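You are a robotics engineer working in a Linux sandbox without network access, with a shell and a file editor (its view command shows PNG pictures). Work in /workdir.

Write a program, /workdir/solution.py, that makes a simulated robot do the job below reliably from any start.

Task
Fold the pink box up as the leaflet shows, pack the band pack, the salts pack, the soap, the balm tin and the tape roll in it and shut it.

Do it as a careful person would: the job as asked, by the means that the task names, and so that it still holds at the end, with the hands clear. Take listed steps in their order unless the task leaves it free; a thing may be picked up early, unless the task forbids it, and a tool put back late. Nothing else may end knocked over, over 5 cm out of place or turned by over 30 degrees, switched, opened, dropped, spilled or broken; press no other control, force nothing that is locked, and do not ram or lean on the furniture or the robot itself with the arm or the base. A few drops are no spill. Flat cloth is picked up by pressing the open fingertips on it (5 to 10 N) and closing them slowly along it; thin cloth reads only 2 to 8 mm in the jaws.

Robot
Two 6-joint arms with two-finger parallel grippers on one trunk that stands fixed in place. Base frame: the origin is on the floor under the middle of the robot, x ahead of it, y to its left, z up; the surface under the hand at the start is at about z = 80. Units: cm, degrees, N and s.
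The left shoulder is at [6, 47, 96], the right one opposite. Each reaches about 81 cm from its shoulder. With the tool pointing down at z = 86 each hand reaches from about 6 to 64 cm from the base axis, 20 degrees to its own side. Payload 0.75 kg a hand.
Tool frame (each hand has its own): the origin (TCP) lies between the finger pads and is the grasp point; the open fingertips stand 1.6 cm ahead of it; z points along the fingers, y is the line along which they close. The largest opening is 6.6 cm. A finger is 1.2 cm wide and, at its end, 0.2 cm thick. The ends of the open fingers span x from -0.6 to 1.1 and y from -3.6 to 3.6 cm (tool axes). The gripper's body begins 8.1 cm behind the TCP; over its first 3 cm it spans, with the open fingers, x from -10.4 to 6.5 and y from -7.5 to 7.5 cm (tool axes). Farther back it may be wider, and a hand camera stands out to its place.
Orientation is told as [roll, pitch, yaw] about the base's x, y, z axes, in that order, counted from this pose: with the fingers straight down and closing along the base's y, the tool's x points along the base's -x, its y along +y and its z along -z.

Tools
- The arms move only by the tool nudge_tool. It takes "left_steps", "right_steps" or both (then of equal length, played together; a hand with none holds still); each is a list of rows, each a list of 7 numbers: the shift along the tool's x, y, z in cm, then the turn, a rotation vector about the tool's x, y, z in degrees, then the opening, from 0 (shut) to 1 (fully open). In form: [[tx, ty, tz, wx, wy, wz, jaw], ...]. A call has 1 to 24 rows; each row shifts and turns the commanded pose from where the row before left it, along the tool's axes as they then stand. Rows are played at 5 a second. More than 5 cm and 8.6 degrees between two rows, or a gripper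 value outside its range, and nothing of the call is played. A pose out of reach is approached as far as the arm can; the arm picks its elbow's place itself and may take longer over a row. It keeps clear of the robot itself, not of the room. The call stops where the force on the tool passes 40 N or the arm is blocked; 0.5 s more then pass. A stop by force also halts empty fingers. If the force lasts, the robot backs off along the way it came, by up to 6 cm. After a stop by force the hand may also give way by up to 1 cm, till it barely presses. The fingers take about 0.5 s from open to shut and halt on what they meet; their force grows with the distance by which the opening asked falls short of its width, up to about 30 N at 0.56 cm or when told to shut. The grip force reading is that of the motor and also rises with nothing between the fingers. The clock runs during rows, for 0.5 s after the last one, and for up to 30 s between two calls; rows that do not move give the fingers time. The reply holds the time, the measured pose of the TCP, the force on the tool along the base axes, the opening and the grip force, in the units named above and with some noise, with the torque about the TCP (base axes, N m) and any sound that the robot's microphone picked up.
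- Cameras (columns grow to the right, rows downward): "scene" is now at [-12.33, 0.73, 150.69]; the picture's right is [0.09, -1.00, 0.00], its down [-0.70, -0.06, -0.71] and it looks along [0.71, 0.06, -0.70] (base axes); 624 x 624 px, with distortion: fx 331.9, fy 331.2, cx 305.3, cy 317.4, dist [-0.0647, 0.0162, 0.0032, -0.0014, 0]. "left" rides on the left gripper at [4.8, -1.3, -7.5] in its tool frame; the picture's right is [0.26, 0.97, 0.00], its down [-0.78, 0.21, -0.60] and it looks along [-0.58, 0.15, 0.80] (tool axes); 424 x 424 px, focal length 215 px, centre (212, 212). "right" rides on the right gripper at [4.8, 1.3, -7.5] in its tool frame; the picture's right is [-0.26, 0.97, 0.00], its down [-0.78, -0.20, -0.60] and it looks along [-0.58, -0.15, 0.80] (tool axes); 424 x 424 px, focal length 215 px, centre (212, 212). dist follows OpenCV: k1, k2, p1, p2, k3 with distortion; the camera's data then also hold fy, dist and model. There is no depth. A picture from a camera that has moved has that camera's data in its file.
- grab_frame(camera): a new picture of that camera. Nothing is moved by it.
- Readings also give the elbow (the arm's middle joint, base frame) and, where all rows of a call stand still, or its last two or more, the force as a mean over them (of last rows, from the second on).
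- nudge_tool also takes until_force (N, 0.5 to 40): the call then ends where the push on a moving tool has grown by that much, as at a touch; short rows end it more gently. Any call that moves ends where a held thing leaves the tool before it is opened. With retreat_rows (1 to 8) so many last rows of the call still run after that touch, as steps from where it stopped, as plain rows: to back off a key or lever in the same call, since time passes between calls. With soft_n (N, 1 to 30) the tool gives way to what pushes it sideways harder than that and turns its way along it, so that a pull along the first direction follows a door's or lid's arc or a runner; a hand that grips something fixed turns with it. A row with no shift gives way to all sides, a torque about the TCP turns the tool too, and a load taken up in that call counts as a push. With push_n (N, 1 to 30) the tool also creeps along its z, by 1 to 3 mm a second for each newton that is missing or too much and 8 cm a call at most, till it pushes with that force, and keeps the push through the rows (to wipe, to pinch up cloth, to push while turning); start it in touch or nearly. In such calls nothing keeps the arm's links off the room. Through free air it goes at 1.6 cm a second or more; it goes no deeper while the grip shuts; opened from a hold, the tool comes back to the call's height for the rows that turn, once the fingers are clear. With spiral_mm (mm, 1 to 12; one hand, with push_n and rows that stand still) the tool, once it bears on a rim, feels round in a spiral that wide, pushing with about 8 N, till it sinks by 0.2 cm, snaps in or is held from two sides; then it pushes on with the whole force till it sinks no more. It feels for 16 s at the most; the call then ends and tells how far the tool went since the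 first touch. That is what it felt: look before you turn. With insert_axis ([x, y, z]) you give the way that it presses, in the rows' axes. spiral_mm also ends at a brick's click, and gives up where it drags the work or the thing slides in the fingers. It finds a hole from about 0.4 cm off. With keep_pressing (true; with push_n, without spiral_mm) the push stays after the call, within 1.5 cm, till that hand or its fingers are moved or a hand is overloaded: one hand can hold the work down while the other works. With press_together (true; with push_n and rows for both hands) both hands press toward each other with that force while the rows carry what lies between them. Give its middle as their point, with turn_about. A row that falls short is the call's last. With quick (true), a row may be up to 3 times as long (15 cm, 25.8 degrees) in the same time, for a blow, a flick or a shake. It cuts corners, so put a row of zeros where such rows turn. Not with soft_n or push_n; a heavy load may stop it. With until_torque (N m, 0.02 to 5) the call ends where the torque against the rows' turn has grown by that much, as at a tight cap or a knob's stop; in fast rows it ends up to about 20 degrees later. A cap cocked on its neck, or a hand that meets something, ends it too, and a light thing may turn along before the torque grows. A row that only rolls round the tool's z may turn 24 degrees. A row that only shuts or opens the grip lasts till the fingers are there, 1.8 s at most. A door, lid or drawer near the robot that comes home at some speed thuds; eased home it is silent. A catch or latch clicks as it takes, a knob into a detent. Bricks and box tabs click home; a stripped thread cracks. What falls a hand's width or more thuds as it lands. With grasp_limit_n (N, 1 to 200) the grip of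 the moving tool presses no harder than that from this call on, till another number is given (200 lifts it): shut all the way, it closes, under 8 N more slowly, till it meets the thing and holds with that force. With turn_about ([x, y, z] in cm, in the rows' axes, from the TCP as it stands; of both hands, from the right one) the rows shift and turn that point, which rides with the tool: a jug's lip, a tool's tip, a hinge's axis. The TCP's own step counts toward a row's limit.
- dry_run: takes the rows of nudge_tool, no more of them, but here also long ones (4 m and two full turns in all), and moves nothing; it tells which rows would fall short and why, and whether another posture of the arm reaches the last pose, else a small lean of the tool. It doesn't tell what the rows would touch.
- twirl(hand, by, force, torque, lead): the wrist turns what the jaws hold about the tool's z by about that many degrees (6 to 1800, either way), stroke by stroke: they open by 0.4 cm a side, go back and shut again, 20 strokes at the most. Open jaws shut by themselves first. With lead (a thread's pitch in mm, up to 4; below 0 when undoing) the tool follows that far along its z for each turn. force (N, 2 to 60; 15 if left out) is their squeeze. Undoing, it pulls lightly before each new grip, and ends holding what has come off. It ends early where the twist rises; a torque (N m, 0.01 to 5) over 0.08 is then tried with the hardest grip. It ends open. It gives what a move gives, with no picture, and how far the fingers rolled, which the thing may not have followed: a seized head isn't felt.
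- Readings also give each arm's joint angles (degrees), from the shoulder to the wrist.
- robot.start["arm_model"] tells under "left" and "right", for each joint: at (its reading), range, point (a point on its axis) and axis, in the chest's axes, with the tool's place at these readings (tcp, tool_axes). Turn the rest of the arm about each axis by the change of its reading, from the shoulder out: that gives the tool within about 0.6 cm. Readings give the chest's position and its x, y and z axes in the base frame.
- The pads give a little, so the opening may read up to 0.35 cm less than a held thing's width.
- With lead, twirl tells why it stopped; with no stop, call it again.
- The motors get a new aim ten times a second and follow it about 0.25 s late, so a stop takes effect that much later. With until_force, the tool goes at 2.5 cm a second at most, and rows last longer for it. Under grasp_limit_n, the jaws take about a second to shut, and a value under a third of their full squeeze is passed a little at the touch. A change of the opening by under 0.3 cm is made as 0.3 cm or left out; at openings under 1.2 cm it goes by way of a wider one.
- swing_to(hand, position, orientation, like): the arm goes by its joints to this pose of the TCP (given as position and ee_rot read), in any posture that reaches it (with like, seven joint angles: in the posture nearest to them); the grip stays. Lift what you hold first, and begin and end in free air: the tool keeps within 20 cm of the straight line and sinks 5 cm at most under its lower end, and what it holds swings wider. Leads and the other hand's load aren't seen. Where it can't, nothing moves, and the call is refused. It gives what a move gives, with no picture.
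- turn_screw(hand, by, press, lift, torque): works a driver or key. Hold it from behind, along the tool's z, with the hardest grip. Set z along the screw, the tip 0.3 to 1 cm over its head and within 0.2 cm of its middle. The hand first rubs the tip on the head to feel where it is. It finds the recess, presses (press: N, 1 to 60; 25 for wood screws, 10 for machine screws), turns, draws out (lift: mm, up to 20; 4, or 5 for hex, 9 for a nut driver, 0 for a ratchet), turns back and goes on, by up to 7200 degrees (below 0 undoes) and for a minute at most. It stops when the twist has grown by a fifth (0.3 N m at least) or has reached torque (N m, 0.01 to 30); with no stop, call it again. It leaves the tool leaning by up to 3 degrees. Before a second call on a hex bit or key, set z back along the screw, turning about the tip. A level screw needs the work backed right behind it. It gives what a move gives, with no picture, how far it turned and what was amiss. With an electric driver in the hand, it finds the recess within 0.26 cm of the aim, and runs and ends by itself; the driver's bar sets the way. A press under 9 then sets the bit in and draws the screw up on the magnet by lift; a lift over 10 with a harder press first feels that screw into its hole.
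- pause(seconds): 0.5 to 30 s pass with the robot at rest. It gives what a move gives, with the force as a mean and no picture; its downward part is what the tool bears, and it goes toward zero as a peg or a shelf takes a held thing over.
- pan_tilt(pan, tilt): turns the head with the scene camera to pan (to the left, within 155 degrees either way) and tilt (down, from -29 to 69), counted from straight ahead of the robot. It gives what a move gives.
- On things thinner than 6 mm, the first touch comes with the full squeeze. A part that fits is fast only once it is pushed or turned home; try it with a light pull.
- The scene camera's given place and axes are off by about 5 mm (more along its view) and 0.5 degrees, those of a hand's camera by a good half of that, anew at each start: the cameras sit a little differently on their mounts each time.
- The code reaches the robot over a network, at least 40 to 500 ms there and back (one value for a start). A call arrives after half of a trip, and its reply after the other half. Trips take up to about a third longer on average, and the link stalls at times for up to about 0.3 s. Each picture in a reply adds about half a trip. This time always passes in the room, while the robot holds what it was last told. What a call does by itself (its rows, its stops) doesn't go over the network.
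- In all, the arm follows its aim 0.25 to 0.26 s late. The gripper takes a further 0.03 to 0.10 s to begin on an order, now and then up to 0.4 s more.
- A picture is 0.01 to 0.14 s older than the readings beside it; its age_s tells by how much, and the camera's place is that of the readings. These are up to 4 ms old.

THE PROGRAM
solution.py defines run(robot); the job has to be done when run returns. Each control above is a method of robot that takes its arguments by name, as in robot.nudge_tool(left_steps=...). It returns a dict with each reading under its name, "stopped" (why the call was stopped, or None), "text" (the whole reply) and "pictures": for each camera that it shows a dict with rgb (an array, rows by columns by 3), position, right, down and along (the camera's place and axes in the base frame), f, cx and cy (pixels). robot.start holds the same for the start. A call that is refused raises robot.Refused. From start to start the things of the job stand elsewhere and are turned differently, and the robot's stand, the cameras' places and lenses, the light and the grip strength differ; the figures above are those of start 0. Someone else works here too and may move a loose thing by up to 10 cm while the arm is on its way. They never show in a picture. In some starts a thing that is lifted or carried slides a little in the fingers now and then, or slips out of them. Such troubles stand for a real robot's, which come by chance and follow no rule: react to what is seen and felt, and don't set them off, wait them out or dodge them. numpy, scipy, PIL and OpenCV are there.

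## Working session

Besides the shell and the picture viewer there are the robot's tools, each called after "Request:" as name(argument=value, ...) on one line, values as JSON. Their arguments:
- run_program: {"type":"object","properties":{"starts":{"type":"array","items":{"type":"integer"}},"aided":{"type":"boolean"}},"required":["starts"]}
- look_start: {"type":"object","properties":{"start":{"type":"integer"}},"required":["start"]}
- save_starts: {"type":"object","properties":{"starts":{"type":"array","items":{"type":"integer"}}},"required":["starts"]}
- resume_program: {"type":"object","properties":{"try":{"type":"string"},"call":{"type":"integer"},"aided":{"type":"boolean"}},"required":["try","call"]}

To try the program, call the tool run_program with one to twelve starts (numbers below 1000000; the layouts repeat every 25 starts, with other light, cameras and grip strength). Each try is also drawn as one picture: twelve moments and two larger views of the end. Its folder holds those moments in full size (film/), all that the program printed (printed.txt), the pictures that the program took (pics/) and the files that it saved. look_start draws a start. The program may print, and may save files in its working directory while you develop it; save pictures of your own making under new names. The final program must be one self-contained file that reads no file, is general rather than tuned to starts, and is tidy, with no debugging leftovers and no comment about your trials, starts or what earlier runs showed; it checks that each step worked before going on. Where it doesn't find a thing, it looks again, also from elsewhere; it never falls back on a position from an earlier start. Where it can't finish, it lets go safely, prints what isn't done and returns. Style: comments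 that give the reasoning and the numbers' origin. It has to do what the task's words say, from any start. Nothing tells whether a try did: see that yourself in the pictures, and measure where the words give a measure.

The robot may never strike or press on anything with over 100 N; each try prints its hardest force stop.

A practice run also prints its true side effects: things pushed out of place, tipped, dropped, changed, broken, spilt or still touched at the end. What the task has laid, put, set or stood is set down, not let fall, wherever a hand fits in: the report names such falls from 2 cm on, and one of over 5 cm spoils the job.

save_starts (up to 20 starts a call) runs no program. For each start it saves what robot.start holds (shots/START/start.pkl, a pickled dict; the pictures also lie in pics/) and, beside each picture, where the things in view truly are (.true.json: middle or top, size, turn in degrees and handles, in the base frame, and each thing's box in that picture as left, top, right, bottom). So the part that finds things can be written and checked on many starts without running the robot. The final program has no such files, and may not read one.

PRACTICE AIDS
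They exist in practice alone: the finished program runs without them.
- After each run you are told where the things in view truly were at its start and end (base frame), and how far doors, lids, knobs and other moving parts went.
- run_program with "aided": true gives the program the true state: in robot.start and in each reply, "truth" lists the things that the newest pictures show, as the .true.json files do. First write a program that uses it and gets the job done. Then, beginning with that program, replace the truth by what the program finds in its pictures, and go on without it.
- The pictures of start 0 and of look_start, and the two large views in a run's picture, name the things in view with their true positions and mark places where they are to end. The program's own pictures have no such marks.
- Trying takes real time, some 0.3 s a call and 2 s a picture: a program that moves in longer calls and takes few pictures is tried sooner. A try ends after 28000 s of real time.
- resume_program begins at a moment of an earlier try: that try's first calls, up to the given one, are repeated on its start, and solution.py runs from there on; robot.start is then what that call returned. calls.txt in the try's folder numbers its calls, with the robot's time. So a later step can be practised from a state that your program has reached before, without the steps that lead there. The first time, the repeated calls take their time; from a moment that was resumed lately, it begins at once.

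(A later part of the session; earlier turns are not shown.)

```bash
cd /workdir && cat src/35_goods.py src/45_look.py src/dbg.py src/dev_job.py src/x20.py src/x25.py
```

```text
# ---------------------------------------------------------------- the goods

COMPASS = np.array([(math.cos(a), math.sin(a)) for a in np.arange(24) * math.pi / 12])
FLAT, ON_SIDE, ON_END = [0, 1, 2], [0, 2, 1], [1, 2, 0]


class Good:
    """A thing to pack: its size (cm), its colour, and its place in the box's frame.

    p is the middle of its underside, and yaw the direction of its length. A thing that
    has fallen may stand on edge: stance tells which of its sizes is then its length, its
    width and its height.
    """

    def __init__(self, name, size, hues, slot, lid_only=False):
        self.name, self.flat_size, self.hues, self.slot = name, vec(*size), hues, slot
        self.disc, self.lid_only = size[0] == size[1], lid_only
        self.p, self.yaw, self.stance, self.misfit = None, 0.0, FLAT, 0.0
        self.handled = self.set_down = False

    @property
    def size(self):
        return self.flat_size[self.stance]

    @property
    def round(self):
        return self.disc and self.stance is FLAT

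    def held(self, p, side, lean, gap=0.0):
        """The hand on it as it lies at p. The hand leans toward side, where its camera is.

        The fingertips stay above the tray's rim, which stands 0.6 cm over its floor.
        """
        height = max(0.75, self.size[2] - 1.45) + 0.5 * sin(lean)
        return Pose(p + height * Z, turn(Z, side - 180) @ turn(Y, -lean) @ DOWN, gap)

    def corners(self, stance):
        """Points whose hull is the coloured part of the thing."""
        size = self.flat_size
        if self.disc:
            # The tin's colour is on a label, 0.2 cm inside its rim.
            outline = COMPASS * (size[0] / 2 - 0.2 * self.lid_only)
        else:
            outline = size[:2] / 2 * np.array([(1, 1), (1, -1), (-1, -1), (-1, 1)])
        points = np.array([(*xy, s * size[2] / 2) for xy in outline for s in (1, -1)[:2 - self.lid_only]])
        return points[:, stance] + size[stance[2]] / 2 * Z

    def patches(self, view):
        """Outlines of the patches of its hue, at several depths of colour, as the light varies."""
        hue, saturation, value = cv2.split(cv2.cvtColor(
            cv2.GaussianBlur(view.rgb.astype(np.float32), (0, 0), 0.7), cv2.COLOR_RGB2HSV))
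        depth = saturation * np.sqrt(value / np.percentile(value, 90))
        if self.hues:
            depth *= (hue > self.hues[0]) & (hue < self.hues[1])
        else:       # bare metal is greyer than the card, the bench and the tray, and lighter than the fingers
            depth = (0.7 - 2 * saturation) * (value > 0.22 * np.percentile(value, 90))
        for level in (0.12, 0.18, 0.26, 0.35, 0.43, 0.5, 0.57):
            raw = (depth > level).astype(np.uint8)
            # The coloured fringes of edges are rubbed out, and the white print is closed over.
            mask = cv2.morphologyEx(raw, cv2.MORPH_CLOSE, disc(3 if view.arm else 1))
            mask = cv2.morphologyEx(mask, cv2.MORPH_OPEN, disc(2 if view.arm else 1))
            for outline in cv2.findContours(mask, cv2.RETR_EXTERNAL, cv2.CHAIN_APPROX_SIMPLE)[0]:
                hull = cv2.convexHull(outline)
                if cv2.contourArea(hull) > (200 if view.arm else 40):
                    inside = cv2.fillConvexPoly(np.zeros_like(raw), hull, 1) > 0
                    # A patch at a level far below its own colour has merged with something.
                    if raw[inside].mean() > 0.55 and np.percentile(depth[inside], 80) > max(0.22, 1.15 * level):
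                        yield hull[:, 0].astype(float)

    def match(self, view, outline, stance, z):
        """Place and turn the thing so that it reaches as far as the patch in every direction.

        Returns the misfit in cm, the place and the yaw. Its height is free by a few mm.
        """
        size, extent = self.flat_size[stance], (outline @ COMPASS.T).max(0) + 0.4
        ray = view.rays((outline.min(0) + outline.max(0)) / 2)[0]
        if ray[2] > -0.2:
            return math.inf, None, 0.0
        middle = view.p + ray * (z + size[2] / 2 - view.p[2]) / ray[2]
        scale, corners = view.depth(middle) / view.f[0], self.corners(stance)
        span = (extent[:12] + extent[12:]).max() * scale / np.linalg.norm(self.flat_size[:2])
        if not (0.4 < span < 1.8 and 15 < middle[0] < 68 and -45 < middle[1] < 60):
            return math.inf, None, 0.0

        def miss(s):
            points = corners @ turn(Z, s[3]).T + s[:3]
            return ((view.project(points) @ COMPASS.T).max(0) - extent) * scale

        def prior(s):
            return vec(0, 0, (s[2] - z) / 2, 0)

        best = (math.inf, None, 0.0)
        period = 360 if self.lid_only else 180
        for yaw in (0.0,) if self.disc and stance is FLAT else range(0, period, 45):
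            s = vec(*middle[:2], z, yaw)
            for _ in range(7):
                r = miss(s)
                J = np.array([(miss(s + e) - r) / e.sum() for e in np.diag([0.02, 0.02, 0.02, 0.5])]).T
                w = 1 / (1 + (r / 0.3) ** 2)        # a hidden corner must not pull
                s -= np.linalg.solve((J.T * w) @ J + np.diag([1e-3, 1e-3, 0.5, 1e-4]), (J.T * w) @ r + prior(s))
            misfit = np.abs(miss(s)).mean() + 0.1 * abs(s[2] - z)
            if misfit < best[0]:
                best = misfit, s[:3], wrap(s[3], period)
        return best

    def find(self, view, within=None):
        """Look for it in a picture, on the bench and, if told so, near where it last was."""
        found, outlines = [], list(self.patches(view))
        for stance in (FLAT, ON_SIDE, ON_END)[:3 - self.disc]:
            # Only a thing that has been handled can be on edge, and it has to look clearly so.
            doubt = 0.0 if stance is FLAT else 0.08
            if doubt and (not self.handled or any(f[0] < doubt + 0.03 for f in found)):
                break
            for outline in outlines:
                # Bench, box floor and tray lie within 0.4 cm of each other.
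                misfit, p, yaw = self.match(view, outline, stance, TABLE + 0.3)
                if misfit + 2 * doubt < 0.4:
                    away = 0.0 if self.p is None else np.linalg.norm((p - self.p)[:2])
                    if within is None or away < within:
                        found.append((misfit + doubt + 0.005 * away, p, yaw, stance))
        if self.lid_only and self.handled and view.arm and not any(f[0] < 0.15 for f in found):
            upturned = Good(self.name, self.flat_size, None, self.slot)
            upturned.p = self.p
            if upturned.find(view, within) and upturned.misfit < 0.18:
                found = [(upturned.misfit, upturned.p, 0.0, FLAT)]
        if found:
            self.misfit, self.p, self.yaw, self.stance = min(found, key=lambda f: f[0])
        return bool(found)


def make_goods():
    """Hues are in degrees. The slots leave room for the fingers on both sides of each thing."""
    return [Good("band pack", (7.0, 4.0, 2.2), (140, 205), (-4.2, 2.9)),
            Good("salts pack", (5.6, 4.0, 2.4), (248, 310), (-5.6, -2.7)),
            Good("soap", (6.2, 3.6, 1.9), (14, 44), (4.2, 2.9)),
            Good("balm tin", (4.4, 4.4, 1.9), (42, 70), (0.8, -2.7), lid_only=True),
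            Good("tape roll", (4.6, 4.6, 2.5), (205, 247), (6.5, -2.7))]


def survey(scene, close, box, hinges):
    """Bring the model up to date from a scene picture and a hand's.

    hinges gives the creases that may have gone far, each with its least and greatest angle.
    """
    def scan_all(views, step):
        for i, (hinge, (low, high)) in enumerate(hinges.items()):
            angles = [np.clip(new.angle[hinge], low, high), *np.arange(low, high + 1, step)]
            if hinge == "back" and "lid" in hinges:
                # Little shows of the back wall: it is told by where it brings the lid.
                pairs = [new.copy(back=b, lid=l) for b in angles[::2] for l in np.arange(*hinges["lid"], 3.0)]
                only = moved_by(["back"]) & ~moved_by(["flap"])
                new.angle = max(pairs, key=lambda pair: likeness(views, pair, only)).angle
                continue
            new.angle[hinge] = scan(views, new, hinge, angles, list(hinges)[i + 1:])

    still = ~moved_by(hinges)
    spread, scene.spread = scene.spread, scene.spread / 100
    new = fit([scene], box, slide=2, spin=4, reach=(10, 6, 3, 2, 2), only=still)
    if new.quality < 0.7:
        other = fit([scene], find_blank(scene, box, box.yaw + np.arange(-45, 46, 3)), slide=2, spin=4,
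                    reach=(5, 3, 2, 2), only=still)
        new = max(new, other, key=lambda b: b.quality)
    scene.spread, views = spread, [scene, close]
    new = fit(views, new, reach=(20, 12, 7, 4), only=still)
    for _ in range(2):
        scan_all(views, 2.5)
        loose = {h: 5.0 if h in hinges else 1.5 for h in HINGES if h in hinges or abs(new.angle[h]) > 5}
        new = fit(views, new, loose, reach=(9, 5, 3, 2.5))
    return new


import pickle, time
np.set_printoptions(precision=2, suppress=True, linewidth=220)
def draw(view, box, k=1.5, text=''):
    im = cv2.resize(view.rgb[..., ::-1].copy(), None, fx=k, fy=k, interpolation=cv2.INTER_CUBIC)
    if box is not None:
        e = Edges(view, box)
        if len(e.uv):
            v, known = e.response(np.array([-1., 0, 1]))
            for uv, c, val, kn in zip(e.uv, e.crease, v.max(1), known[:, 1]):
                col = (128, 128, 128) if not kn else (0, 0, 255) if val < .3 else (255, 100, 0) if c else (0, 200, 0)
                cv2.circle(im, tuple(int(round(x * 8)) for x in (uv + .5) * k - .5), 12, col, -1, cv2.LINE_AA, 3)
    for i, t in enumerate(text.split('\n')):
        cv2.putText(im, t, (3, 14 + 15 * i), 0, .45, (0, 0, 0), 3); cv2.putText(im, t, (3, 14 + 15 * i), 0, .45, (0, 255, 255), 1)
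    return im
TRUE = {'left side': 'side-', 'right side': 'side+', 'left front ear': 'front ear-', 'right front ear': 'front ear+', 'left back ear': 'back ear-', 'right back ear': 'back ear+',
        'front wall': 'front', 'wall top': 'top', 'inner wall': 'inner', 'back wall': 'back', 'lid': 'lid', 'lid flap': 'flap', 'left lid wing': 'wing-', 'right lid wing': 'wing+'}
def true_angles(reply):
    return {TRUE[d['name'][9:]]: d['now'] for d in reply.get('truth', []) if d['name'][9:] in TRUE and d['name'].startswith('pink box')}
def true_box(reply):
    for d in reply.get('truth', []):
        if d['name'] == 'pink box': return d['centre'], d['yaw'], d['tilt']
def brief(a, least=1.5): return ' '.join('%s=%.0f' % (k.replace(' ear', 'E'), v) for k, v in a.items() if abs(v) >= least)
class Counted:
    def __init__(s, robot, n=0): s._r = robot; s.n = n; s.start = robot.start; s.Refused = robot.Refused; s.last = robot.start
    def __getattr__(s, k):
        f = getattr(s._r, k)
        def g(**kw):
            r = f(**kw); s.n += 1; s.last = r
            if r.get('stopped'): print('   STOP', s.n, r['stopped'][:110])
            for l in r['text'].split('\n'):
                if re.search('click|thud|sound|heard|crack|microphone', l) and not l.startswith('truth'): print('   SOUND', s.n, l[:150])
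            if 'out of reach' in r['text']: print('   REACH', s.n)
            return r
        return g
def packpic(p): return dict(p, rgb=cv2.imencode('.png', p['rgb'])[1])
import sys
KEEP = ('adrift', 'sights', 'stand', 'clicks', 'command', 'q_command', 'learnt', 'twist', 'offset', 'mount', 'q', 'finger_scores')
class Dev(Job):
    def __init__(s, robot):
        super().__init__(Counted(robot)); s.ims = []; s.log = []; s.moves = []; s.verbose = False
        for a in (s.left, s.right):
            def mv(*p, _a=a, _m=a.move, **k):
                q0, was = _a.q, _a.adrift
                r = _m(*p, **k)
                s.moves.append(dict(arm=_a.name, n=s.robot.n, by=sys._getframe(1).f_code.co_name, qc=_a.q_command, q=_a.q, q0=q0, want=_a.solve(_a.goal, _a.q)[0], learnt=_a.learnt.copy(), band=_a.band(_a.q), press=_a.goal.press, k=k, ok=r, adrift=was or _a.adrift, err=_a.pose().tip - _a.goal.tip, F=_a.reply[_a.name + '_force']))
                if s.verbose: s.trace('mv%d P%.0f lead%s' % (s.robot.n, _a.goal.press, np.degrees(_a.q_command - _a.q).round(1)), _a)
                return r
            a.move = mv
            def fc(_a=a, _f=a.find_command):
                _f(); print('   sync', _a.name[0])
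            a.find_command = fc
    def save(s, label):
        st = dict(n=s.robot.n, extra={k: getattr(s, k) for k in ('home', 'head', 'locked', 'handover') if hasattr(s, k)}, goods=[(g.p, g.yaw) for g in getattr(s, 'goods', [])], box=(s.box.p, s.box.R, s.box.angle), arms=[(dict({k: getattr(a, k) for k in KEEP}, body_at=a.body.at), vars(a.goal), a.reply['text'] and {k: v for k, v in a.reply.items() if k != 'pictures'}) for a in (s.left, s.right)])
        pickle.dump(st, open('state_%s.pkl' % label, 'wb')); print('== saved', label, 'call', s.robot.n, 't', s.left.reply['time_s'])
    def load(s):
        import glob
        def far(f):
            try:
                r = max((a[2] for a in pickle.load(open(f, 'rb'))['arms']), key=lambda r: r['time_s'])
                return abs(r['time_s'] - s.robot.start['time_s']) / 20 + sum(np.abs(np.subtract(r[k], s.robot.start[k])).sum() for k in ('left_position', 'right_position'))
            except Exception: return 1e9
        f = min(glob.glob('/workdir/runs/*/state_*.pkl'), key=far); st = pickle.load(open(f, 'rb')); print('loaded', f, far(f))
        vars(s).update(st.get('extra', {})); s.robot.n = st['n']; s.box = Box(0, 0, 0); s.box.p, s.box.R, s.box.angle = st['box']
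        for a, (d, g, reply) in zip((s.left, s.right), st['arms']):
            a.take(reply); vars(a).update(d); a.goal = Pose(**g); a.body.at = d.get('body_at', a.body.at)
        label = f.split('state_')[1][:-4]
        if label == 'packed':
            s.goods = make_goods()
            for g in s.goods: g.p = s.box.at(*g.slot, CARD)
        return label
    def view(s, arm=None):
        v = super().view(arm); r = s.robot.last
        v.raw = r['pictures'][arm.name if arm else 'scene']; v.tr = true_angles(r); v.tb = true_box(r)
        v.cal = (arm.pose().R @ arm.read_R.T, v.pivot - arm.read_p, arm.mount) if arm else s.head
        if arm and s.handover is not None: s.ims.append(draw(v, None, 1.0, str(s.robot.n)))
        return v
    def looked(s, arm, scene, close, box, hinges, good):
        tr, tb = dict(scene.tr, **close.tr), scene.tb or close.tb
        s.log.append(dict(n=s.robot.n, pic=packpic(close.raw), scene=packpic(scene.raw), known=tr, reply={k: x for k, x in arm.reply.items() if k != 'pictures'}, arm=arm.name, cal=close.cal, head=scene.cal, spreads=(scene.spread, close.spread), p=s.box.p, R=s.box.R, before=dict(s.box.angle), tb=tb, hinges=hinges))
        print('look' if good else 'BADLOOK', s.robot.n, arm.name[0], 's%d/%d h%d/%d' % (scene.found, scene.shown, close.found, close.shown), 'box', box.p[:2].round(1), '%.1f' % box.yaw, '(%s)' % (tb and (box.p[:2] - tb[0][:2]).round(1)),
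              ' '.join('%s=%.0f' % (h, box.angle[h]) for h in list(hinges)[::-1 if len(hinges) > 1 and 'back ear' not in list(hinges)[-1] or len(hinges) == 2 else 1]), '| ERR' * bool(tr), brief({h: box.angle[h] - a for h, a in tr.items()}, 6))
        s.ims.append(draw(close, box, 1.0, str(s.robot.n)))
    drops = None
    def carry(s, arm, good, pose):
        if s.drops is None:
            s.rng = np.random.default_rng(int(s.box.p[0] * 1e4)); s.drops = list(s.rng.choice([g.name for g in s.goods], globals().get('DROPS', 0), replace=False))
        if good.name in s.drops and (arm is s.left or s.rng.random() < .3):
            s.drops.remove(good.name); good.p, good.set_down = None, False
            up, to = (p.but(Z * (TABLE + 7.5 - p.tip[2])) for p in (arm.goal, pose))
            f = s.rng.uniform(0.1, 0.9)
            if arm is s.left and s.rng.random() < .55: f = np.clip((s.box.at(0, FRONT_Y)[1] - 2 + s.rng.uniform(-2.5, 2.5) - up.tip[1]) / (to.tip[1] - up.tip[1]), 0, .9)
            mid = up.toward(to, f); step = unit(to.tip - up.tip) * 2.0
            arm.move(up, mid, mid.but(step, gap=OPEN), mid.but(2 * step, gap=OPEN), speed=18)
            raise Trouble('TEST DROP %s at %s' % (good.name, ((mid.tip - s.box.p) @ s.box.R).round(1)))
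        return super().carry(arm, good, pose)
    def snap(s, cam='scene'):
        r = s.robot.grab_frame(camera=cam); pic = r['pictures'][cam]; im = pic['rgb'][..., ::-1].copy()
        if cam == 'scene':
            u = np.clip(View(pic).project(s.box.at(0, 4, 3)).astype(int), 106, 624 - 106)
            im = cv2.resize(im[u[1] - 106:u[1] + 106, u[0] - 106:u[0] + 106], None, fx=2, fy=2, interpolation=cv2.INTER_CUBIC)
        s.ims.append(im); print('snap', true_box(r), brief(true_angles(r)))
    def trace(s, text, arm=None):
        arm = arm or s.left; r = arm.reply; p, g = arm.pose(), arm.goal
        print('  ', text, 'err', (s.box.R.T @ (p.tip - g.tip)).round(1), 'w%.1f/%.1f' % (arm.width, g.gap), 'gf', r[arm.name + '_finger_force'], 'F', np.round(r[arm.name + '_force']).astype(int), (true_box(r) or [[0]])[0][:2], brief({k: v for k, v in true_angles(r).items() if abs(v - s.box.angle[k]) > 2}, 0))
        if text.startswith(('over', 'tucked', 'wall up', '240')) and (r['stopped'] or np.linalg.norm(p.tip - g.tip) > 1.3): s.snap(); s.snap('left'); s.snap('right'); cv2.imwrite('jam_%d.png' % s.robot.n, np.hstack(s.ims[-3:]))
        if text == '240' and arm.width > g.gap + 0.25: s.snap(); s.snap('left'); s.snap('right'); cv2.imwrite('jam_%d.png' % s.robot.n, np.hstack(s.ims[-3:]))
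    def end(s, n=4):
        ims = s.ims[-12:]
        while len(ims) % n: ims.append(ims[0] * 0)
        if ims: cv2.imwrite('sheet.png', np.vstack([np.hstack(ims[i:i + n]) for i in range(0, len(ims), n)]))
        pickle.dump(s.log, open('log.pkl', 'wb')); pickle.dump(s.moves, open('moves.pkl', 'wb'))
        print(' ' * 2500)
def run(robot):
    J = Dev(robot)
    try: script(J)
    except Exception:
        import traceback; print(traceback.format_exc()[-900:])
    finally: J.end()
STEPS = ['side-', 'side+', 'ears+', 'ears-', 'inner', 'front', 'roll', 'be+', 'wing+', 'flap', 'be-', 'wing-', 'packed', 'shut']
def script(J):
    first = 0
    if J.robot.start['time_s'] > 1: first = STEPS.index(J.load()) + 1
    else:
        J.find_box(); J.home = J.box.p[:2].copy()
    for label, step in list(zip(STEPS, J.steps(*J.home)))[first:STEPS.index(TO) + 1]:
        if not J.persist(*step):
            print('FAILED', label); J.snap(); return
        J.save(label)
    J.snap(); print('DONE')
STEPS = ['side-', 'side+', 'ears+', 'ears-', 'inner', 'front', 'roll', 'be+', 'wing+', 'flap', 'be-', 'wing-', 'packed', 'shut']
def script(J):
    first = STEPS.index(J.load()) + 1
    what, place, action = J.steps(*J.home)[first]
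    try:
        if place: J.bring(*place)
        action()
    except Trouble as t: print('TROUBLE', t)
    J.snap(); J.snap('left')
```

```bash
cd /workdir && cat src/50_job.py
```

```text
# ---------------------------------------------------------------- the job

PRESS = 12.0        # N on the fingertip that holds the card down
CLEAR = TABLE + 9   # fingertips this high pass over every wall but the upright lid
GENTLE = 8.0        # N on the goods: their cartons are light
CARRY = 6.5         # cm that a carried thing is lifted: the walls are 5 cm high
# On a flat panel the outer fingertip has to hover below the card's face, whose height makes 2.6
# degrees across the jaws. The hand's tilt is known to a degree only, so several dips are tried;
# with the deeper ones, where that tip may stick on the bench, it is set some cm nearer the edge.
DIPS = ((-2.7, 0.0), (-3.3, 0.2), (-2.9, 0.15), (-3.6, 0.2), (-2.2, 0.0))
PARKED = Pose([30, -35, 105], DOWN, OPEN)
# The creases as the rolled front wall holds them.
LOCKED = {"side-": 90, "side+": 90, "front ear-": 90, "front ear+": 90, "front": 90, "top": 85, "inner": 95}


class Job:
    def __init__(self, robot):
        self.robot = robot
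        self.left, self.right = Arm(robot, "left"), Arm(robot, "right")
        self.left.other, self.right.other = self.right, self.left
        self.box, self.head, self.handover, self.locked = None, None, None, False
        self.goods = make_goods()

    # ------------------------------------------------------------ looking

    def view(self, arm=None):
        name = arm.name if arm else "scene"
        picture = self.robot.grab_frame(camera=name)["pictures"][name]
        if arm and len(arm.sights) < 8 and arm.width > OPEN - 0.08:
            arm.mount = find_mount(View(picture, arm))
        view = View(picture, arm)
        # How far the camera may be off, in degrees and cm; a first sight of the box narrows it.
        off = (1.5 if arm.sights else 4.0, 0.3) if arm else (0.05, 0.05) if self.head else (0.4, 0.5)
        view.spread = np.repeat([math.radians(off[0]), off[1]], 3)
        if self.head and not arm:
            view.given = view.p, view.R = self.head
            view.pivot = view.p
        return view

    def look(self, arm, hinges=None):
        """Measure the box, and with it where the hand truly is. hinges is as for survey."""
        hinges = hinges or {}
        if arm.adrift:
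            arm.find_command()
        for attempt in range(4):
            # One picture hardly tells a shift of the hand from a turn, so the shift must not build up.
            arm.offset = arm.stand + 0.6 * (arm.offset - arm.stand)
            scene, close = self.view(), self.view(arm)
            box = survey(scene, close, self.box, hinges)
            lenient = 0.06 * attempt
            good = scene.found > (0.68 - lenient) * scene.shown and close.found > max(14, (0.52 - lenient) * close.shown)
            self.looked(arm, scene, close, box, hinges, good)
            if good:
                self.box, self.head = box, (scene.p, scene.R)
                arm.sight(close.pivot, rot(close.correction()[0]) @ arm.pose().R)
            arm.goal = arm.pose().but(gap=arm.goal.gap)
            if good:
                return
            arm.move(arm.goal.but(3 * Z), rest=3)       # more of the box shows from higher up
        raise Trouble("the box does not look as it should")

    def find_box(self):
        for arm in (self.left, self.right):
            arm.mount = find_mount(View(self.robot.start["pictures"][arm.name], arm))
        self.right.travel(PARKED, 100)
        self.box = find_blank(self.view(), Box(45, 25, 0), range(-180, 180, 3))
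        self.look(self.left)

    # ------------------------------------------------------------ folding

    def across(self, name, side=1, lean=0.0, beyond=0.0):
        """The section through the middle of a crease, or of a line so far beyond it."""
        panel = PANELS[name]
        R, t = self.box.frames()[panel.parent]
        middle = panel.pivot + beyond * panel.out
        if name.startswith("wing"):
            middle[1] = 22.2        # the wing's edge is straight only from 18.3 to 26.1
        return Section(R @ middle + t, R @ panel.out, side, lean)

    def grasp_for(self, name, tilts):
        """Side and lean with which the arm gets through the tilts at its ease."""
        def merit(grasp):
            section = self.across(name, *grasp)
            ease = self.left.ease([section.pinning(1.5, t, 6.0, 0) for t in tilts])
            return min(ease, 8) - abs(grasp[1]) / 5 + ease / 100
        return max(((side, lean) for side in (1, -1) for lean in (0, 14, -14, 24, -24)), key=merit)

    def at_stake(self, name):
        """The creases that work on this one may bend, with the angles that they may be at."""
        angle, sides = self.box.angle, ("side-", "side+")
        hinges = {name: (-45, 112) if "ear" in name else (max(0.0, angle[name] - 35), 112)}
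        if name in sides and angle[name] > 25 > angle["front ear" + name[-1]]:
            # A side that is bent right over presses its ears backward.
            hinges.update({ear + name[-1]: (-45, 0) for ear in ("front ear", "back ear")})
        elif "ear" in name and not self.locked:
            hinges = {"side" + name[-1]: (50, 100), **hinges}
        elif name == "front":
            # The wall pushes on the ears, and they on the sides.
            hinges = {**dict.fromkeys(sides, (55, 100)), **hinges}
        return hinges

    def check_still_at(self, station):
        if np.linalg.norm(self.box.p - station.p) > 3.5 or abs(self.box.yaw - station.yaw) > 12:
            raise Trouble("the box has crept away")

    def stroke(self, section, length, start, end, inset, hold, knack):
        """One pinch of a panel between its edge and the card inside its crease.

        knack holds what the strokes before it have taught: how many have slipped off the
        flat panel, how much harder than usual to press, and how hard to pinch (N).
        """
        arm = self.left
        # Pictures don't tell a few degrees from none; taking the panel for flat does no harm.
        flat = start < 13
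        start, (tilt, inward) = (0.0, DIPS[knack["slips"] % len(DIPS)]) if flat else (start, (1.0, 0.0))
        # Joint friction adds to the push as the arm stretches, and takes from it as it draws in.
        drawing = section.out @ unit((section.origin - arm.chain.shoulder) * vec(1, 1, 0))
        steady = 13 + 2 * drawing + min(0.0, knack["harder"]) / 2
        firm = 19.5 + 4 * drawing + knack["harder"] if flat else steady + 2
        inset = min(inset, OPEN - 0.55 - length * cos(start) - CARD / 2 * sin(start), 1.5 if flat else OPEN)
        steps = stroke_path(length, inset, start, end, tilt, 44 if flat else 53)
        section.origin -= section.out * inward
        # The outer finger comes down well outside the panel, and then moves in.
        wide = min(1.2, max(0.0, inset - 0.6)) if start > 35 else 2.0
        arm.move(section.pose(wide - inset, 6.5, tilt, OPEN), section.pose(wide - inset, 1.6, tilt, OPEN),
                 section.pose(-inset, 1.1, tilt, OPEN))
        arm.settle(0.12 if start < 20 else 0.25, 2, free=start < 20)
        done = arm.move(*ramp(arm.goal, section.pinning(inset, tilt, OPEN, PRESS), 3))
        # The touch tells the card's height better than the camera: 3 mm make some 15 N.
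        higher = np.clip(arm.pose().tip[2] - arm.goal.tip[2], -0.4, 0.4) * Z
        section.origin += higher
        arm.goal = arm.goal.but(higher)
        spare = slid = 0.0
        if done and not steps[0][3]:
            # The jaws close till the outer finger has the edge, and tell where it lies.
            before, pinned, squeeze = arm.pose(), arm.goal.but(press=steady + 4), OPEN - steps[0][2] + 1.4
            done = arm.move(pinned, pinned.but(squeeze=squeeze), rest=4, grasp_limit_n=12)
            for _ in range(2):
                if done and flat and arm.width > steps[0][2] + 0.25:
                    tilt += 0.7     # the outer fingertip has stuck on the bench, short of the edge
                    done = arm.move(section.pinning(inset, tilt, OPEN, pinned.press, squeeze), rest=3)
            now = arm.pose()
            if done and flat and now.gap < steps[0][2] - 0.6:
                # Dragging on the bench, the outer fingertip has drawn the inner one onto the crease. That goes back.
                self.trace("reseat %.2f" % (now.gap - steps[0][2]))
                shift = (now.tip - arm.goal.tip) @ section.out - (steps[0][2] - now.gap) / 2 - 0.1
                pinned = arm.goal.but(shift * section.out, gap=steps[0][2], squeeze=0.0)
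                done = arm.move(pinned, rest=2) and arm.move(pinned.but(squeeze=1.4), rest=4)
                now = arm.pose()
            slid = (now.tip - before.tip) @ section.out + (before.gap - now.gap) / 2
            spare = now.gap - steps[0][2]
            self.trace("pinch tilt %.1f slid %.2f spare %.2f dz %.2f" % (tilt, slid, spare, section.origin[2] - TABLE))
            section.origin += section.out * ((now.tip - section.origin) @ section.out - now.gap / 2 + inset)
            if done:
                arm.goal = section.pinning(inset, tilt, now.gap, pinned.press, 1.0)
            if flat and spare < -0.8:
                # The outer fingertip went over the card.
                knack["slips"] += 1
                steps = []
            elif start > 20 and spare < -1.0:
                # The edge slides on the finger already, and the panel has risen.
                start = math.degrees(math.acos(cos(start) + (spare + 0.3) / length))
                steps, spare = stroke_path(length, inset, start, end, tilt, 53, True), 0.0
        if done and steps:
            # While the edge is locked on the finger the jaws keep their force; once it slides,
            # they have to close in step with the arm.
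            path = [section.pinning(inset, t, gap + (0 if sliding else spare), np.interp(t, (22, 40), (firm, steady)),
                                    0.1 if sliding else 0.7 if angle - t > 28 else 1.2)
                    for angle, t, gap, sliding in steps]
            # A fresh crease is at its stiffest just before it yields, at about 15 degrees.
            rows = [pose for a, b, step in zip(path, path[1:], steps) for pose in ramp(a, b, 1 + (step[0] < 25))]
            if flat and knack["pinch"] < 11:
                done, rows = arm.move(*rows[:3], speed=6.5, grasp_limit_n=11), rows[3:]
            pinch = min(knack["pinch"], 11 if flat else 8) if start < 25 else 11
            pinch = pinch if flat or start > 40 else min(pinch, knack["light"])
            done = done and arm.move(*rows, speed=6.5, grasp_limit_n=pinch)
            if done and hold:
                arm.wait(hold)
            self.trace("stroke %.0f>%.0f press %.0f/%.0f" % (start, steps[-1][0], firm, steady))
            # The panel is eased back to rest while the blank is still held, or it would jump.
            lost = done and arm.width < path[-1].gap - 1.0
            reached = np.argmin([np.linalg.norm(pose.tip - arm.goal.tip) for pose in path])
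            back = [section.pinning(inset, t, min(OPEN, gap + 0.4), 4) for angle, t, gap, _ in steps[reached::-1]
                    if angle > spring_back(steps[reached][0]) - 7 and not lost]
            slack = arm.goal.but(press=4)
            arm.move(slack, *(ramp(slack, back[1], 3) + back[2:] if len(back) > 1 else []), speed=7)
            if lost and flat:
                knack.update(slips=knack["slips"] + 1, harder=min(3, knack["harder"] + 1), pinch=knack["pinch"] + 0.5)
        knack["harder"] -= 3 * (not done and knack["harder"] > -8)
        # Jaws that open while tilted would drive the lower finger into the bench: lift first.
        lifted = arm.goal.but(0.8 * Z, gap=arm.width, press=0.0, squeeze=0.0)
        arm.move(*ramp(arm.goal.but(gap=arm.width, squeeze=0.0), lifted, 2),
                 lifted.but(1.5 * Z, gap=min(OPEN, arm.width + 1.5)), section.pose(-inset, 7.5, 0, OPEN))

    def fold(self, name, least, end, hold=3.0):
        """Fold a panel till it stays at least so far up, bending it to end for that.

        The card keeps about 0.55 of a fold, and 0.6 of one that is held for some seconds.
        """
        arm = self.left
        crease, hinges, beyond = name, [name], 0.0
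        length = PANELS[name].length
        inset = length + 0.2
        if name == "inner":         # the two creases of the wall's top act as one between them
            crease, hinges, beyond, length, inset = "top", ["top", "inner"], 0.33, 5.1, 4.0
        elif name == "front":       # the bent top of the wall serves as its edge
            length, inset = 5.1, 2.0
        elif name.startswith("wing"):       # farther in, the outer fingertip may slip over the edge
            inset = length - 0.35
        grasp, station = self.grasp_for(crease, range(-3, 58, 10)), self.box
        # Close to the flap, too few edges show to aim by.
        lookout = (-8, 15) if name == "flap" else (-2, 7.5)
        knack, near_misses = dict(slips=0, harder=1.0, pinch=11.0, light=11.0), 0
        if name == "inner":
            # The crease that yields first takes the whole bend. It has to be the one next to
            # the front wall, and a hard pinch would buckle the other.
            knack.update(pinch=4.5, light=4.5)
        for attempt in range(16):
            if name == "flap" or attempt == 0:
                arm.travel(self.across(crease, *grasp, beyond).pose(*lookout, 0, OPEN), CLEAR)
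            self.look(arm, self.at_stake(crease))
            angle = max(0.0, sum(self.box.angle[h] for h in hinges))
            # More strokes add next to nothing once two have gone the whole way.
            if angle >= least or angle >= least - 4 and near_misses >= 1:
                return
            near_misses += angle >= least - 6
            self.check_still_at(station)
            self.stroke(self.across(crease, *grasp, beyond), length, angle, end, inset,
                        hold if angle > 22 else 0, knack)
        raise Trouble("the %s panel would not fold" % name)

    def fold_ear(self, name, least):
        """One fingertip pins the floor in the corner and the other swings the ear round it."""
        arm = self.left
        sx, sy = (1 if name[-1] == "+" else -1), (1 if name.startswith("back") else -1)

        def path():
            along, inward = self.box.R @ vec(0, -sy, 0), self.box.R @ vec(-sx, 0, 0)
            # The pinning finger also backs the side wall: were that to lean in, the ear
            # would dig into the floor. The finger widens by 2.3 cm toward the camera,
            # which faces the robot, so at the far wall it stands closer and leans.
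            side = 1 if np.cross(-along, Z) @ (self.box.R @ X) < 0 else -1
            a, b, lean = (3.4, 1.2, 7.0 * sy) if sx > 0 else (3.4, 1.7, 0.0)
            swing = ((55, 6.5), (32, 6.5), (10, 6.5), (-10, 6.1), (-28, 5.3), (-44, 4.2),
                     (-56, 3.0), (-62, 1.7), (-64, 0.4))
            if self.box.angle[name] > 62:
                # To go farther, the ear has to pass the pin, and ends at the finger's back.
                a, b, lean = 3.6, 5.8, 0.0
                swing = ((16, 6.5), (24, 5.1), (38, 3.9), (56, 3.1), (74, 2.8), (84, 2.7))
            pin = self.box.at(sx * HALF_X, sy * EAR_Y) + a * along + b * inward
            return [Section(pin, -cos(t) * along - sin(t) * inward, side, lean).pinning(0, 3, gap, 14)
                    for t, gap in swing]

        station = self.box
        for _ in range(5):
            arm.travel(path()[0].but(7 * Z, press=0), TABLE + 7)
            self.look(arm, self.at_stake(name))
            self.check_still_at(station)
            if self.box.angle[name] >= least:
                return
            poses = path()
            arm.move(poses[0].but(6 * Z, press=0), poses[0].but(0.8 * Z, press=0))
            done = arm.move(*ramp(arm.goal, poses[0], 2), *poses[1:], speed=6, rest=10, grasp_limit_n=9)
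            self.trace("ear")
            if done:
                arm.move(*[p.but(press=4) for p in poses[-2:-5:-1]])
            arm.move(arm.goal.but(0.6 * Z, press=0), arm.goal.but(7 * Z, press=0))
            arm.grip(OPEN)
        raise Trouble("the %s would not fold" % name)

    def raise_front(self):
        """Raise the front wall and lay its inner wall over the ears.

        The wall springs back, so the right hand holds it up, with the inner wall half
        over, till the left hand has come from pinning the floor and squeezes it home.
        """
        left, right = self.left, self.right

        def vee(wall, gap, up, off, press=0.0):
            """The lower fingertip is on the wall's outer face, so far up it."""
            lower = vec(0, CARD / 2) + up * heading(wall) + (CARD / 2 + off) * heading(wall - 90)
            return self.at_front(-8.5, side).pose(*(lower - gap * heading(tilt)), tilt, gap, press)

        side = -1
        for tilt in (-42, -46, -50, -54):       # a flatter hand reaches farther
            if right.ease([vee(45, OPEN, 3.8, 0), vee(90, 2, 3.8, 0)]) > 4:
                break
        self.pin_floor(-5.5, 3.5)       # in line with the push, or the box would swing round the pin
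        wall = min(self.box.angle["front"] + 1, 60)
        if not right.sights:
            # The first sight is taken from where the whole box shows.
            facing = self.box.R @ turn(Z, 70) @ turn(Y, -15) @ DOWN
            right.travel(right.in_reach(Pose(self.box.at(-7, -16, 11), facing, OPEN), 2), TABLE + 11)
            self.look(right)
        right.travel(vee(wall, OPEN, 9.5, 2.6), TABLE + 8)
        self.look(right)
        right.move(vee(wall, 3.7, 6.5, 1.2))
        right.settle(0.2, 3)
        # The upper fingertip keeps the inner wall well above the ears: on them, it would drag them along.
        push = [vee(wall, 3.7, 4.7, 1.1), vee(wall, 3.7, 4.2, 0.5)] + [vee(a, 3.7, 4.2, 0) for a in np.linspace(wall, 90, 6)]
        beyond = 0.0
        for _ in range(4):
            done = right.move(*push, speed=4, rest=2)
            # The inner wall lies about level, however far the front wall has come.
            wall = self.likeliest_front([dict(front=a, top=level - a, inner=0) for a in range(51, 97, 2)
                                         for level in (160, 170, 180)])["front"]
            self.trace("wall up %d" % wall, right)
            if wall > 86 or not done:
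                break
            # The hand bends under the push, by up to a centimetre that its readings don't show.
            beyond += min(0.6, 3.5 * cos(wall))
            push = [vee(90, 3.7, 4.2, -beyond)]
        if wall < 76 or right.width > right.goal.gap + 0.7:
            raise Trouble("the front wall would not come up")
        for up, press in ((3.7, 0), (3.0, 3), (2.3, 3)):
            right.move(vee(90, 2.8, up, 0.1 - beyond + 0.4 * (not done), press), speed=2, rest=2)
        self.trace("half over", right)

    def pin_floor(self, x, y):
        arm = self.left
        arm.travel(Pose(self.box.at(x, y, 8), self.box.R @ DOWN, 3.0), CLEAR)
        for press in (PRESS + 3, PRESS, PRESS - 3):
            self.look(arm, self.at_stake("front"))
            pin = Pose(self.box.at(x, y, CARD), self.box.R @ DOWN, 3.0, press)
            arm.move(pin.but(0.8 * Z, press=0))
            arm.settle(0.15, 2)
            if arm.move(*ramp(arm.goal, pin, 3)):
                return
            arm.move(pin.but(8 * Z, press=0))
        raise Trouble("the floor could not be pinned")

    def likeliest_front(self, guesses):
        """Which of some angles the front wall's creases are at, seen with the head alone."""
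        scene, wall = self.view(), moved_by(["front"])
        self.box = fit([scene], self.box, slide=2, spin=4, reach=(10, 6, 3, 2, 2), only=~wall)
        return max(guesses, key=lambda angles: likeness([scene], self.box.copy(**angles), wall))

    def roll_inner(self):
        """Swing the inner wall down between the jaws, with the outer finger at the wall's top."""
        left, right = self.left, self.right

        def cage(touch, tilt, slack=0.0, press=0.0, squeeze=0.0):
            gap = (vec(CARD / 2, WALL + CARD / 2) - touch) @ heading(tilt) + slack
            return self.at_front(8.0).pose(*touch, tilt, gap, press, squeeze)

        def on_face(inner, reach):
            return front_profile(90, inner, reach)[2]

        pin, left.clicks, right.clicks = left.goal, 0, 0
        left.move(*ramp(pin, pin.but(0.8 * Z, press=0), 2), pin.but(8.5 * Z, press=0))
        wide = cage(on_face(200, 3.1), 4, 2.2)
        left.move(wide.but(3.5 * Z))
        left.settle(0.15)
        straddles = left.move(wide, speed=6, grasp_limit_n=200)
        self.trace("straddled")
        # The fingertip passes the edge upright: on a tilted finger the edge would stick.
        foot, tilt = vec(-2.7, 0.45), 3
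        if straddles:
            left.move(*ramp(wide, cage(on_face(204, 3.1), 4, 0.5), 3), cage(on_face(216, 3.2), 4, 0.3),
                      cage(on_face(230, 3.4), 4), cage(on_face(244, 3.6), 4), cage(foot, tilt, press=3), speed=2, rest=2)
        self.trace("240")
        if left.pose().tip[2] > TABLE + 2.1:
            raise Trouble("the inner wall would not come down")
        right.move(right.goal.but(self.box.R @ -Y * 0.5, press=0, gap=4.0))
        right.move(right.goal.but(-8 * right.goal.R[:, 2]))
        # From 247 degrees on the tabs scrape over the floor and have to lift the wall's top.
        # That takes a push at the very edge, slanting upward, and some seconds.
        for slant in (14, -4, 20, -10, 14):
            left.move(cage(foot, tilt), cage(foot, slant), speed=3)     # a tight grip would tilt the box along
            tilt, pose = slant, cage(vec(-0.8, 0.5), slant, squeeze=0.7)
            left.move(pose.but(gap=max(pose.gap, 0.9)), rest=4)
            for _ in range(4 if slant > 0 else 1):
                self.trace("squeezed %d" % tilt)
                if left.width > left.goal.gap + 0.1:
                    left.wait(2.5)
            if left.width < left.goal.gap + 0.1:
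                break
            foot[0] = (4.3 * sin(tilt) - left.width - 0.3) / cos(tilt)
        left.move(cage(vec(-0.8, 0.9), 0, squeeze=0.9), speed=3, rest=8)
        self.trace("upright")
        left.move(left.goal.but(gap=3.5, squeeze=0), rest=2)
        left.move(left.goal.but(7 * Z))
        left.grip(OPEN)
        right.travel(PARKED, 100)
        # Without a click the wall may stand on its tabs, or have sprung back.
        sprung = [dict(front=a, top=85, inner=15) for a in range(10, 75, 4)]
        angles = LOCKED if left.clicks + right.clicks else self.likeliest_front([LOCKED] + sprung)
        self.box.angle.update(angles)
        if angles is not LOCKED:
            raise Trouble("the front wall has sprung back")

    def roll_front(self):
        if self.box.angle["inner"] < 60:
            if self.box.angle["front"] < 30:
                self.fold("front", 38, 88)
            self.raise_front()
            self.roll_inner()
        self.click_tabs()
        self.box.angle.update(LOCKED)
        self.locked = True

    def at_front(self, x, side=1):
        return Section(self.box.at(x, FRONT_Y), self.box.R @ -Y, side)

    def click_tabs(self):
        """Press the double wall's top down, which drives the tabs through their slots."""
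        arm = self.left
        for attempt in range(3):
            if attempt:
                # The tabs stand on the floor beside the slots: squeeze the wall's foot again.
                foot = self.at_front(6 if attempt == 2 else -6).pose(-0.8, 1.0, 0, 1.0)
                wide = foot.but(self.box.R @ Y * 0.8, gap=5.5)
                arm.travel(wide, TABLE + 8)
                arm.move(foot.but(squeeze=1.0), foot.but(-0.4 * Z, squeeze=1.0), speed=2, rest=8, grasp_limit_n=200)
                self.trace("tab")
                arm.move(foot.but(gap=4.0), rest=2)
                arm.move(arm.goal.but(7 * Z), arm.goal.but(7 * Z, gap=OPEN))

            def on_top(z, press=0.0):
                return Pose(self.box.at(0, FRONT_Y + 0.4, WALL + CARD + z), self.box.R @ turn(Z, 90) @ DOWN, OPEN, press)

            arm.travel(on_top(4), TABLE + 8)
            self.look(arm, {"front": (30, 95)})
            if self.box.angle["front"] < 80:
                self.box.angle.update(top=85, inner=15)
                break
            arm.move(on_top(0.7))
            arm.settle(0.15, 2)
            arm.move(*ramp(arm.goal, on_top(0, PRESS), 4), rest=10)
            self.trace("top pressed")
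            arm.move(*ramp(arm.goal, on_top(0.7), 2), on_top(4))
            if self.left.clicks + self.right.clicks:
                return
        raise Trouble("the front wall did not lock")

    def drag(self, x, y, yaw):
        """Slide the blank, with both fingertips pressed on its floor."""
        arm = self.left
        arm.travel(Pose(self.box.at(0, 0, 7), self.box.R @ DOWN, OPEN), TABLE + 7)
        self.look(arm)
        start = Pose(self.box.at(0, 0, CARD), self.box.R @ DOWN, OPEN, 8)
        arm.move(start.but(0.8 * Z, press=0))
        arm.move(*ramp(arm.goal, start, 2), start.but(tip=vec(x, y, TABLE + CARD), R=turn(Z, yaw) @ DOWN), speed=5)
        self.trace("dragged")
        arm.move(arm.goal.but(7 * Z, press=0))
        self.box = self.box.moved(x, y, yaw)
        self.look(arm)

    def place(self, x, y, yaw):
        """Move the box by its near side wall."""
        arm = self.left
        goal = Box(x, y, yaw)

        def holding(box, side):
            return Section(box.at(-HALF_X, 0), box.R @ -X, side).pose(0, 2.8, 0, 0)

        side = max((1, -1), key=lambda s: arm.ease([holding(b, s) for b in (self.box, goal)]))
        arm.travel(holding(self.box, side).but(5 * Z, gap=OPEN), CLEAR)
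        self.look(arm, {} if self.locked else {"side-": (50, 105)})
        start, end = holding(self.box, side), holding(goal, side)
        lean = self.box.R @ -X * 3.8 * cos(self.box.angle["side-"])
        arm.move(start.but(lean + 3.5 * Z, gap=5), start.but(lean, gap=5))
        arm.move(start, speed=4, rest=4, grasp_limit_n=14)
        # Lifted a little, the box rubs on the bench with its own weight only.
        arm.move(start.but(0.6 * Z), end.but(0.6 * Z), end, speed=6)
        arm.settle(0.3, 1, free=False)
        lean = goal.R @ -X * 3.8 * cos(self.box.angle["side-"])
        arm.move(end.but(lean, gap=5), speed=4)
        arm.move(end.but(lean + 5 * Z, gap=5), end.but(5 * Z, gap=OPEN))
        self.box.p, self.box.R = goal.p, goal.R
        self.look(arm, {} if self.locked else {"side-": (50, 105)})

    def straighten(self, name):
        """Push a side wall upright, with the floor pinned: its crease's friction keeps it there."""
        if self.box.angle[name] > 86:
            return
        arm = self.left
        side = self.grasp_for(name, [3])[0]
        arm.travel(self.across(name, side).pose(-2.8, 8, 0, OPEN), CLEAR)
        self.look(arm, self.at_stake(name))
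        section = self.across(name, side)
        arm.move(section.pose(-2.8, 1.1, 4, OPEN))
        arm.move(*ramp(arm.goal, section.pinning(2.8, 4, OPEN, 9), 2), section.pinning(2.8, 4, 2.6, 9), speed=3,
                 rest=5, grasp_limit_n=6)
        self.trace("straight")
        arm.move(section.pinning(2.8, 4, 5.0, 4), section.pose(-2.8, 1.1, 4, OPEN), section.pose(-2.8, 8, 0, OPEN))
        self.look(arm, self.at_stake(name))
```

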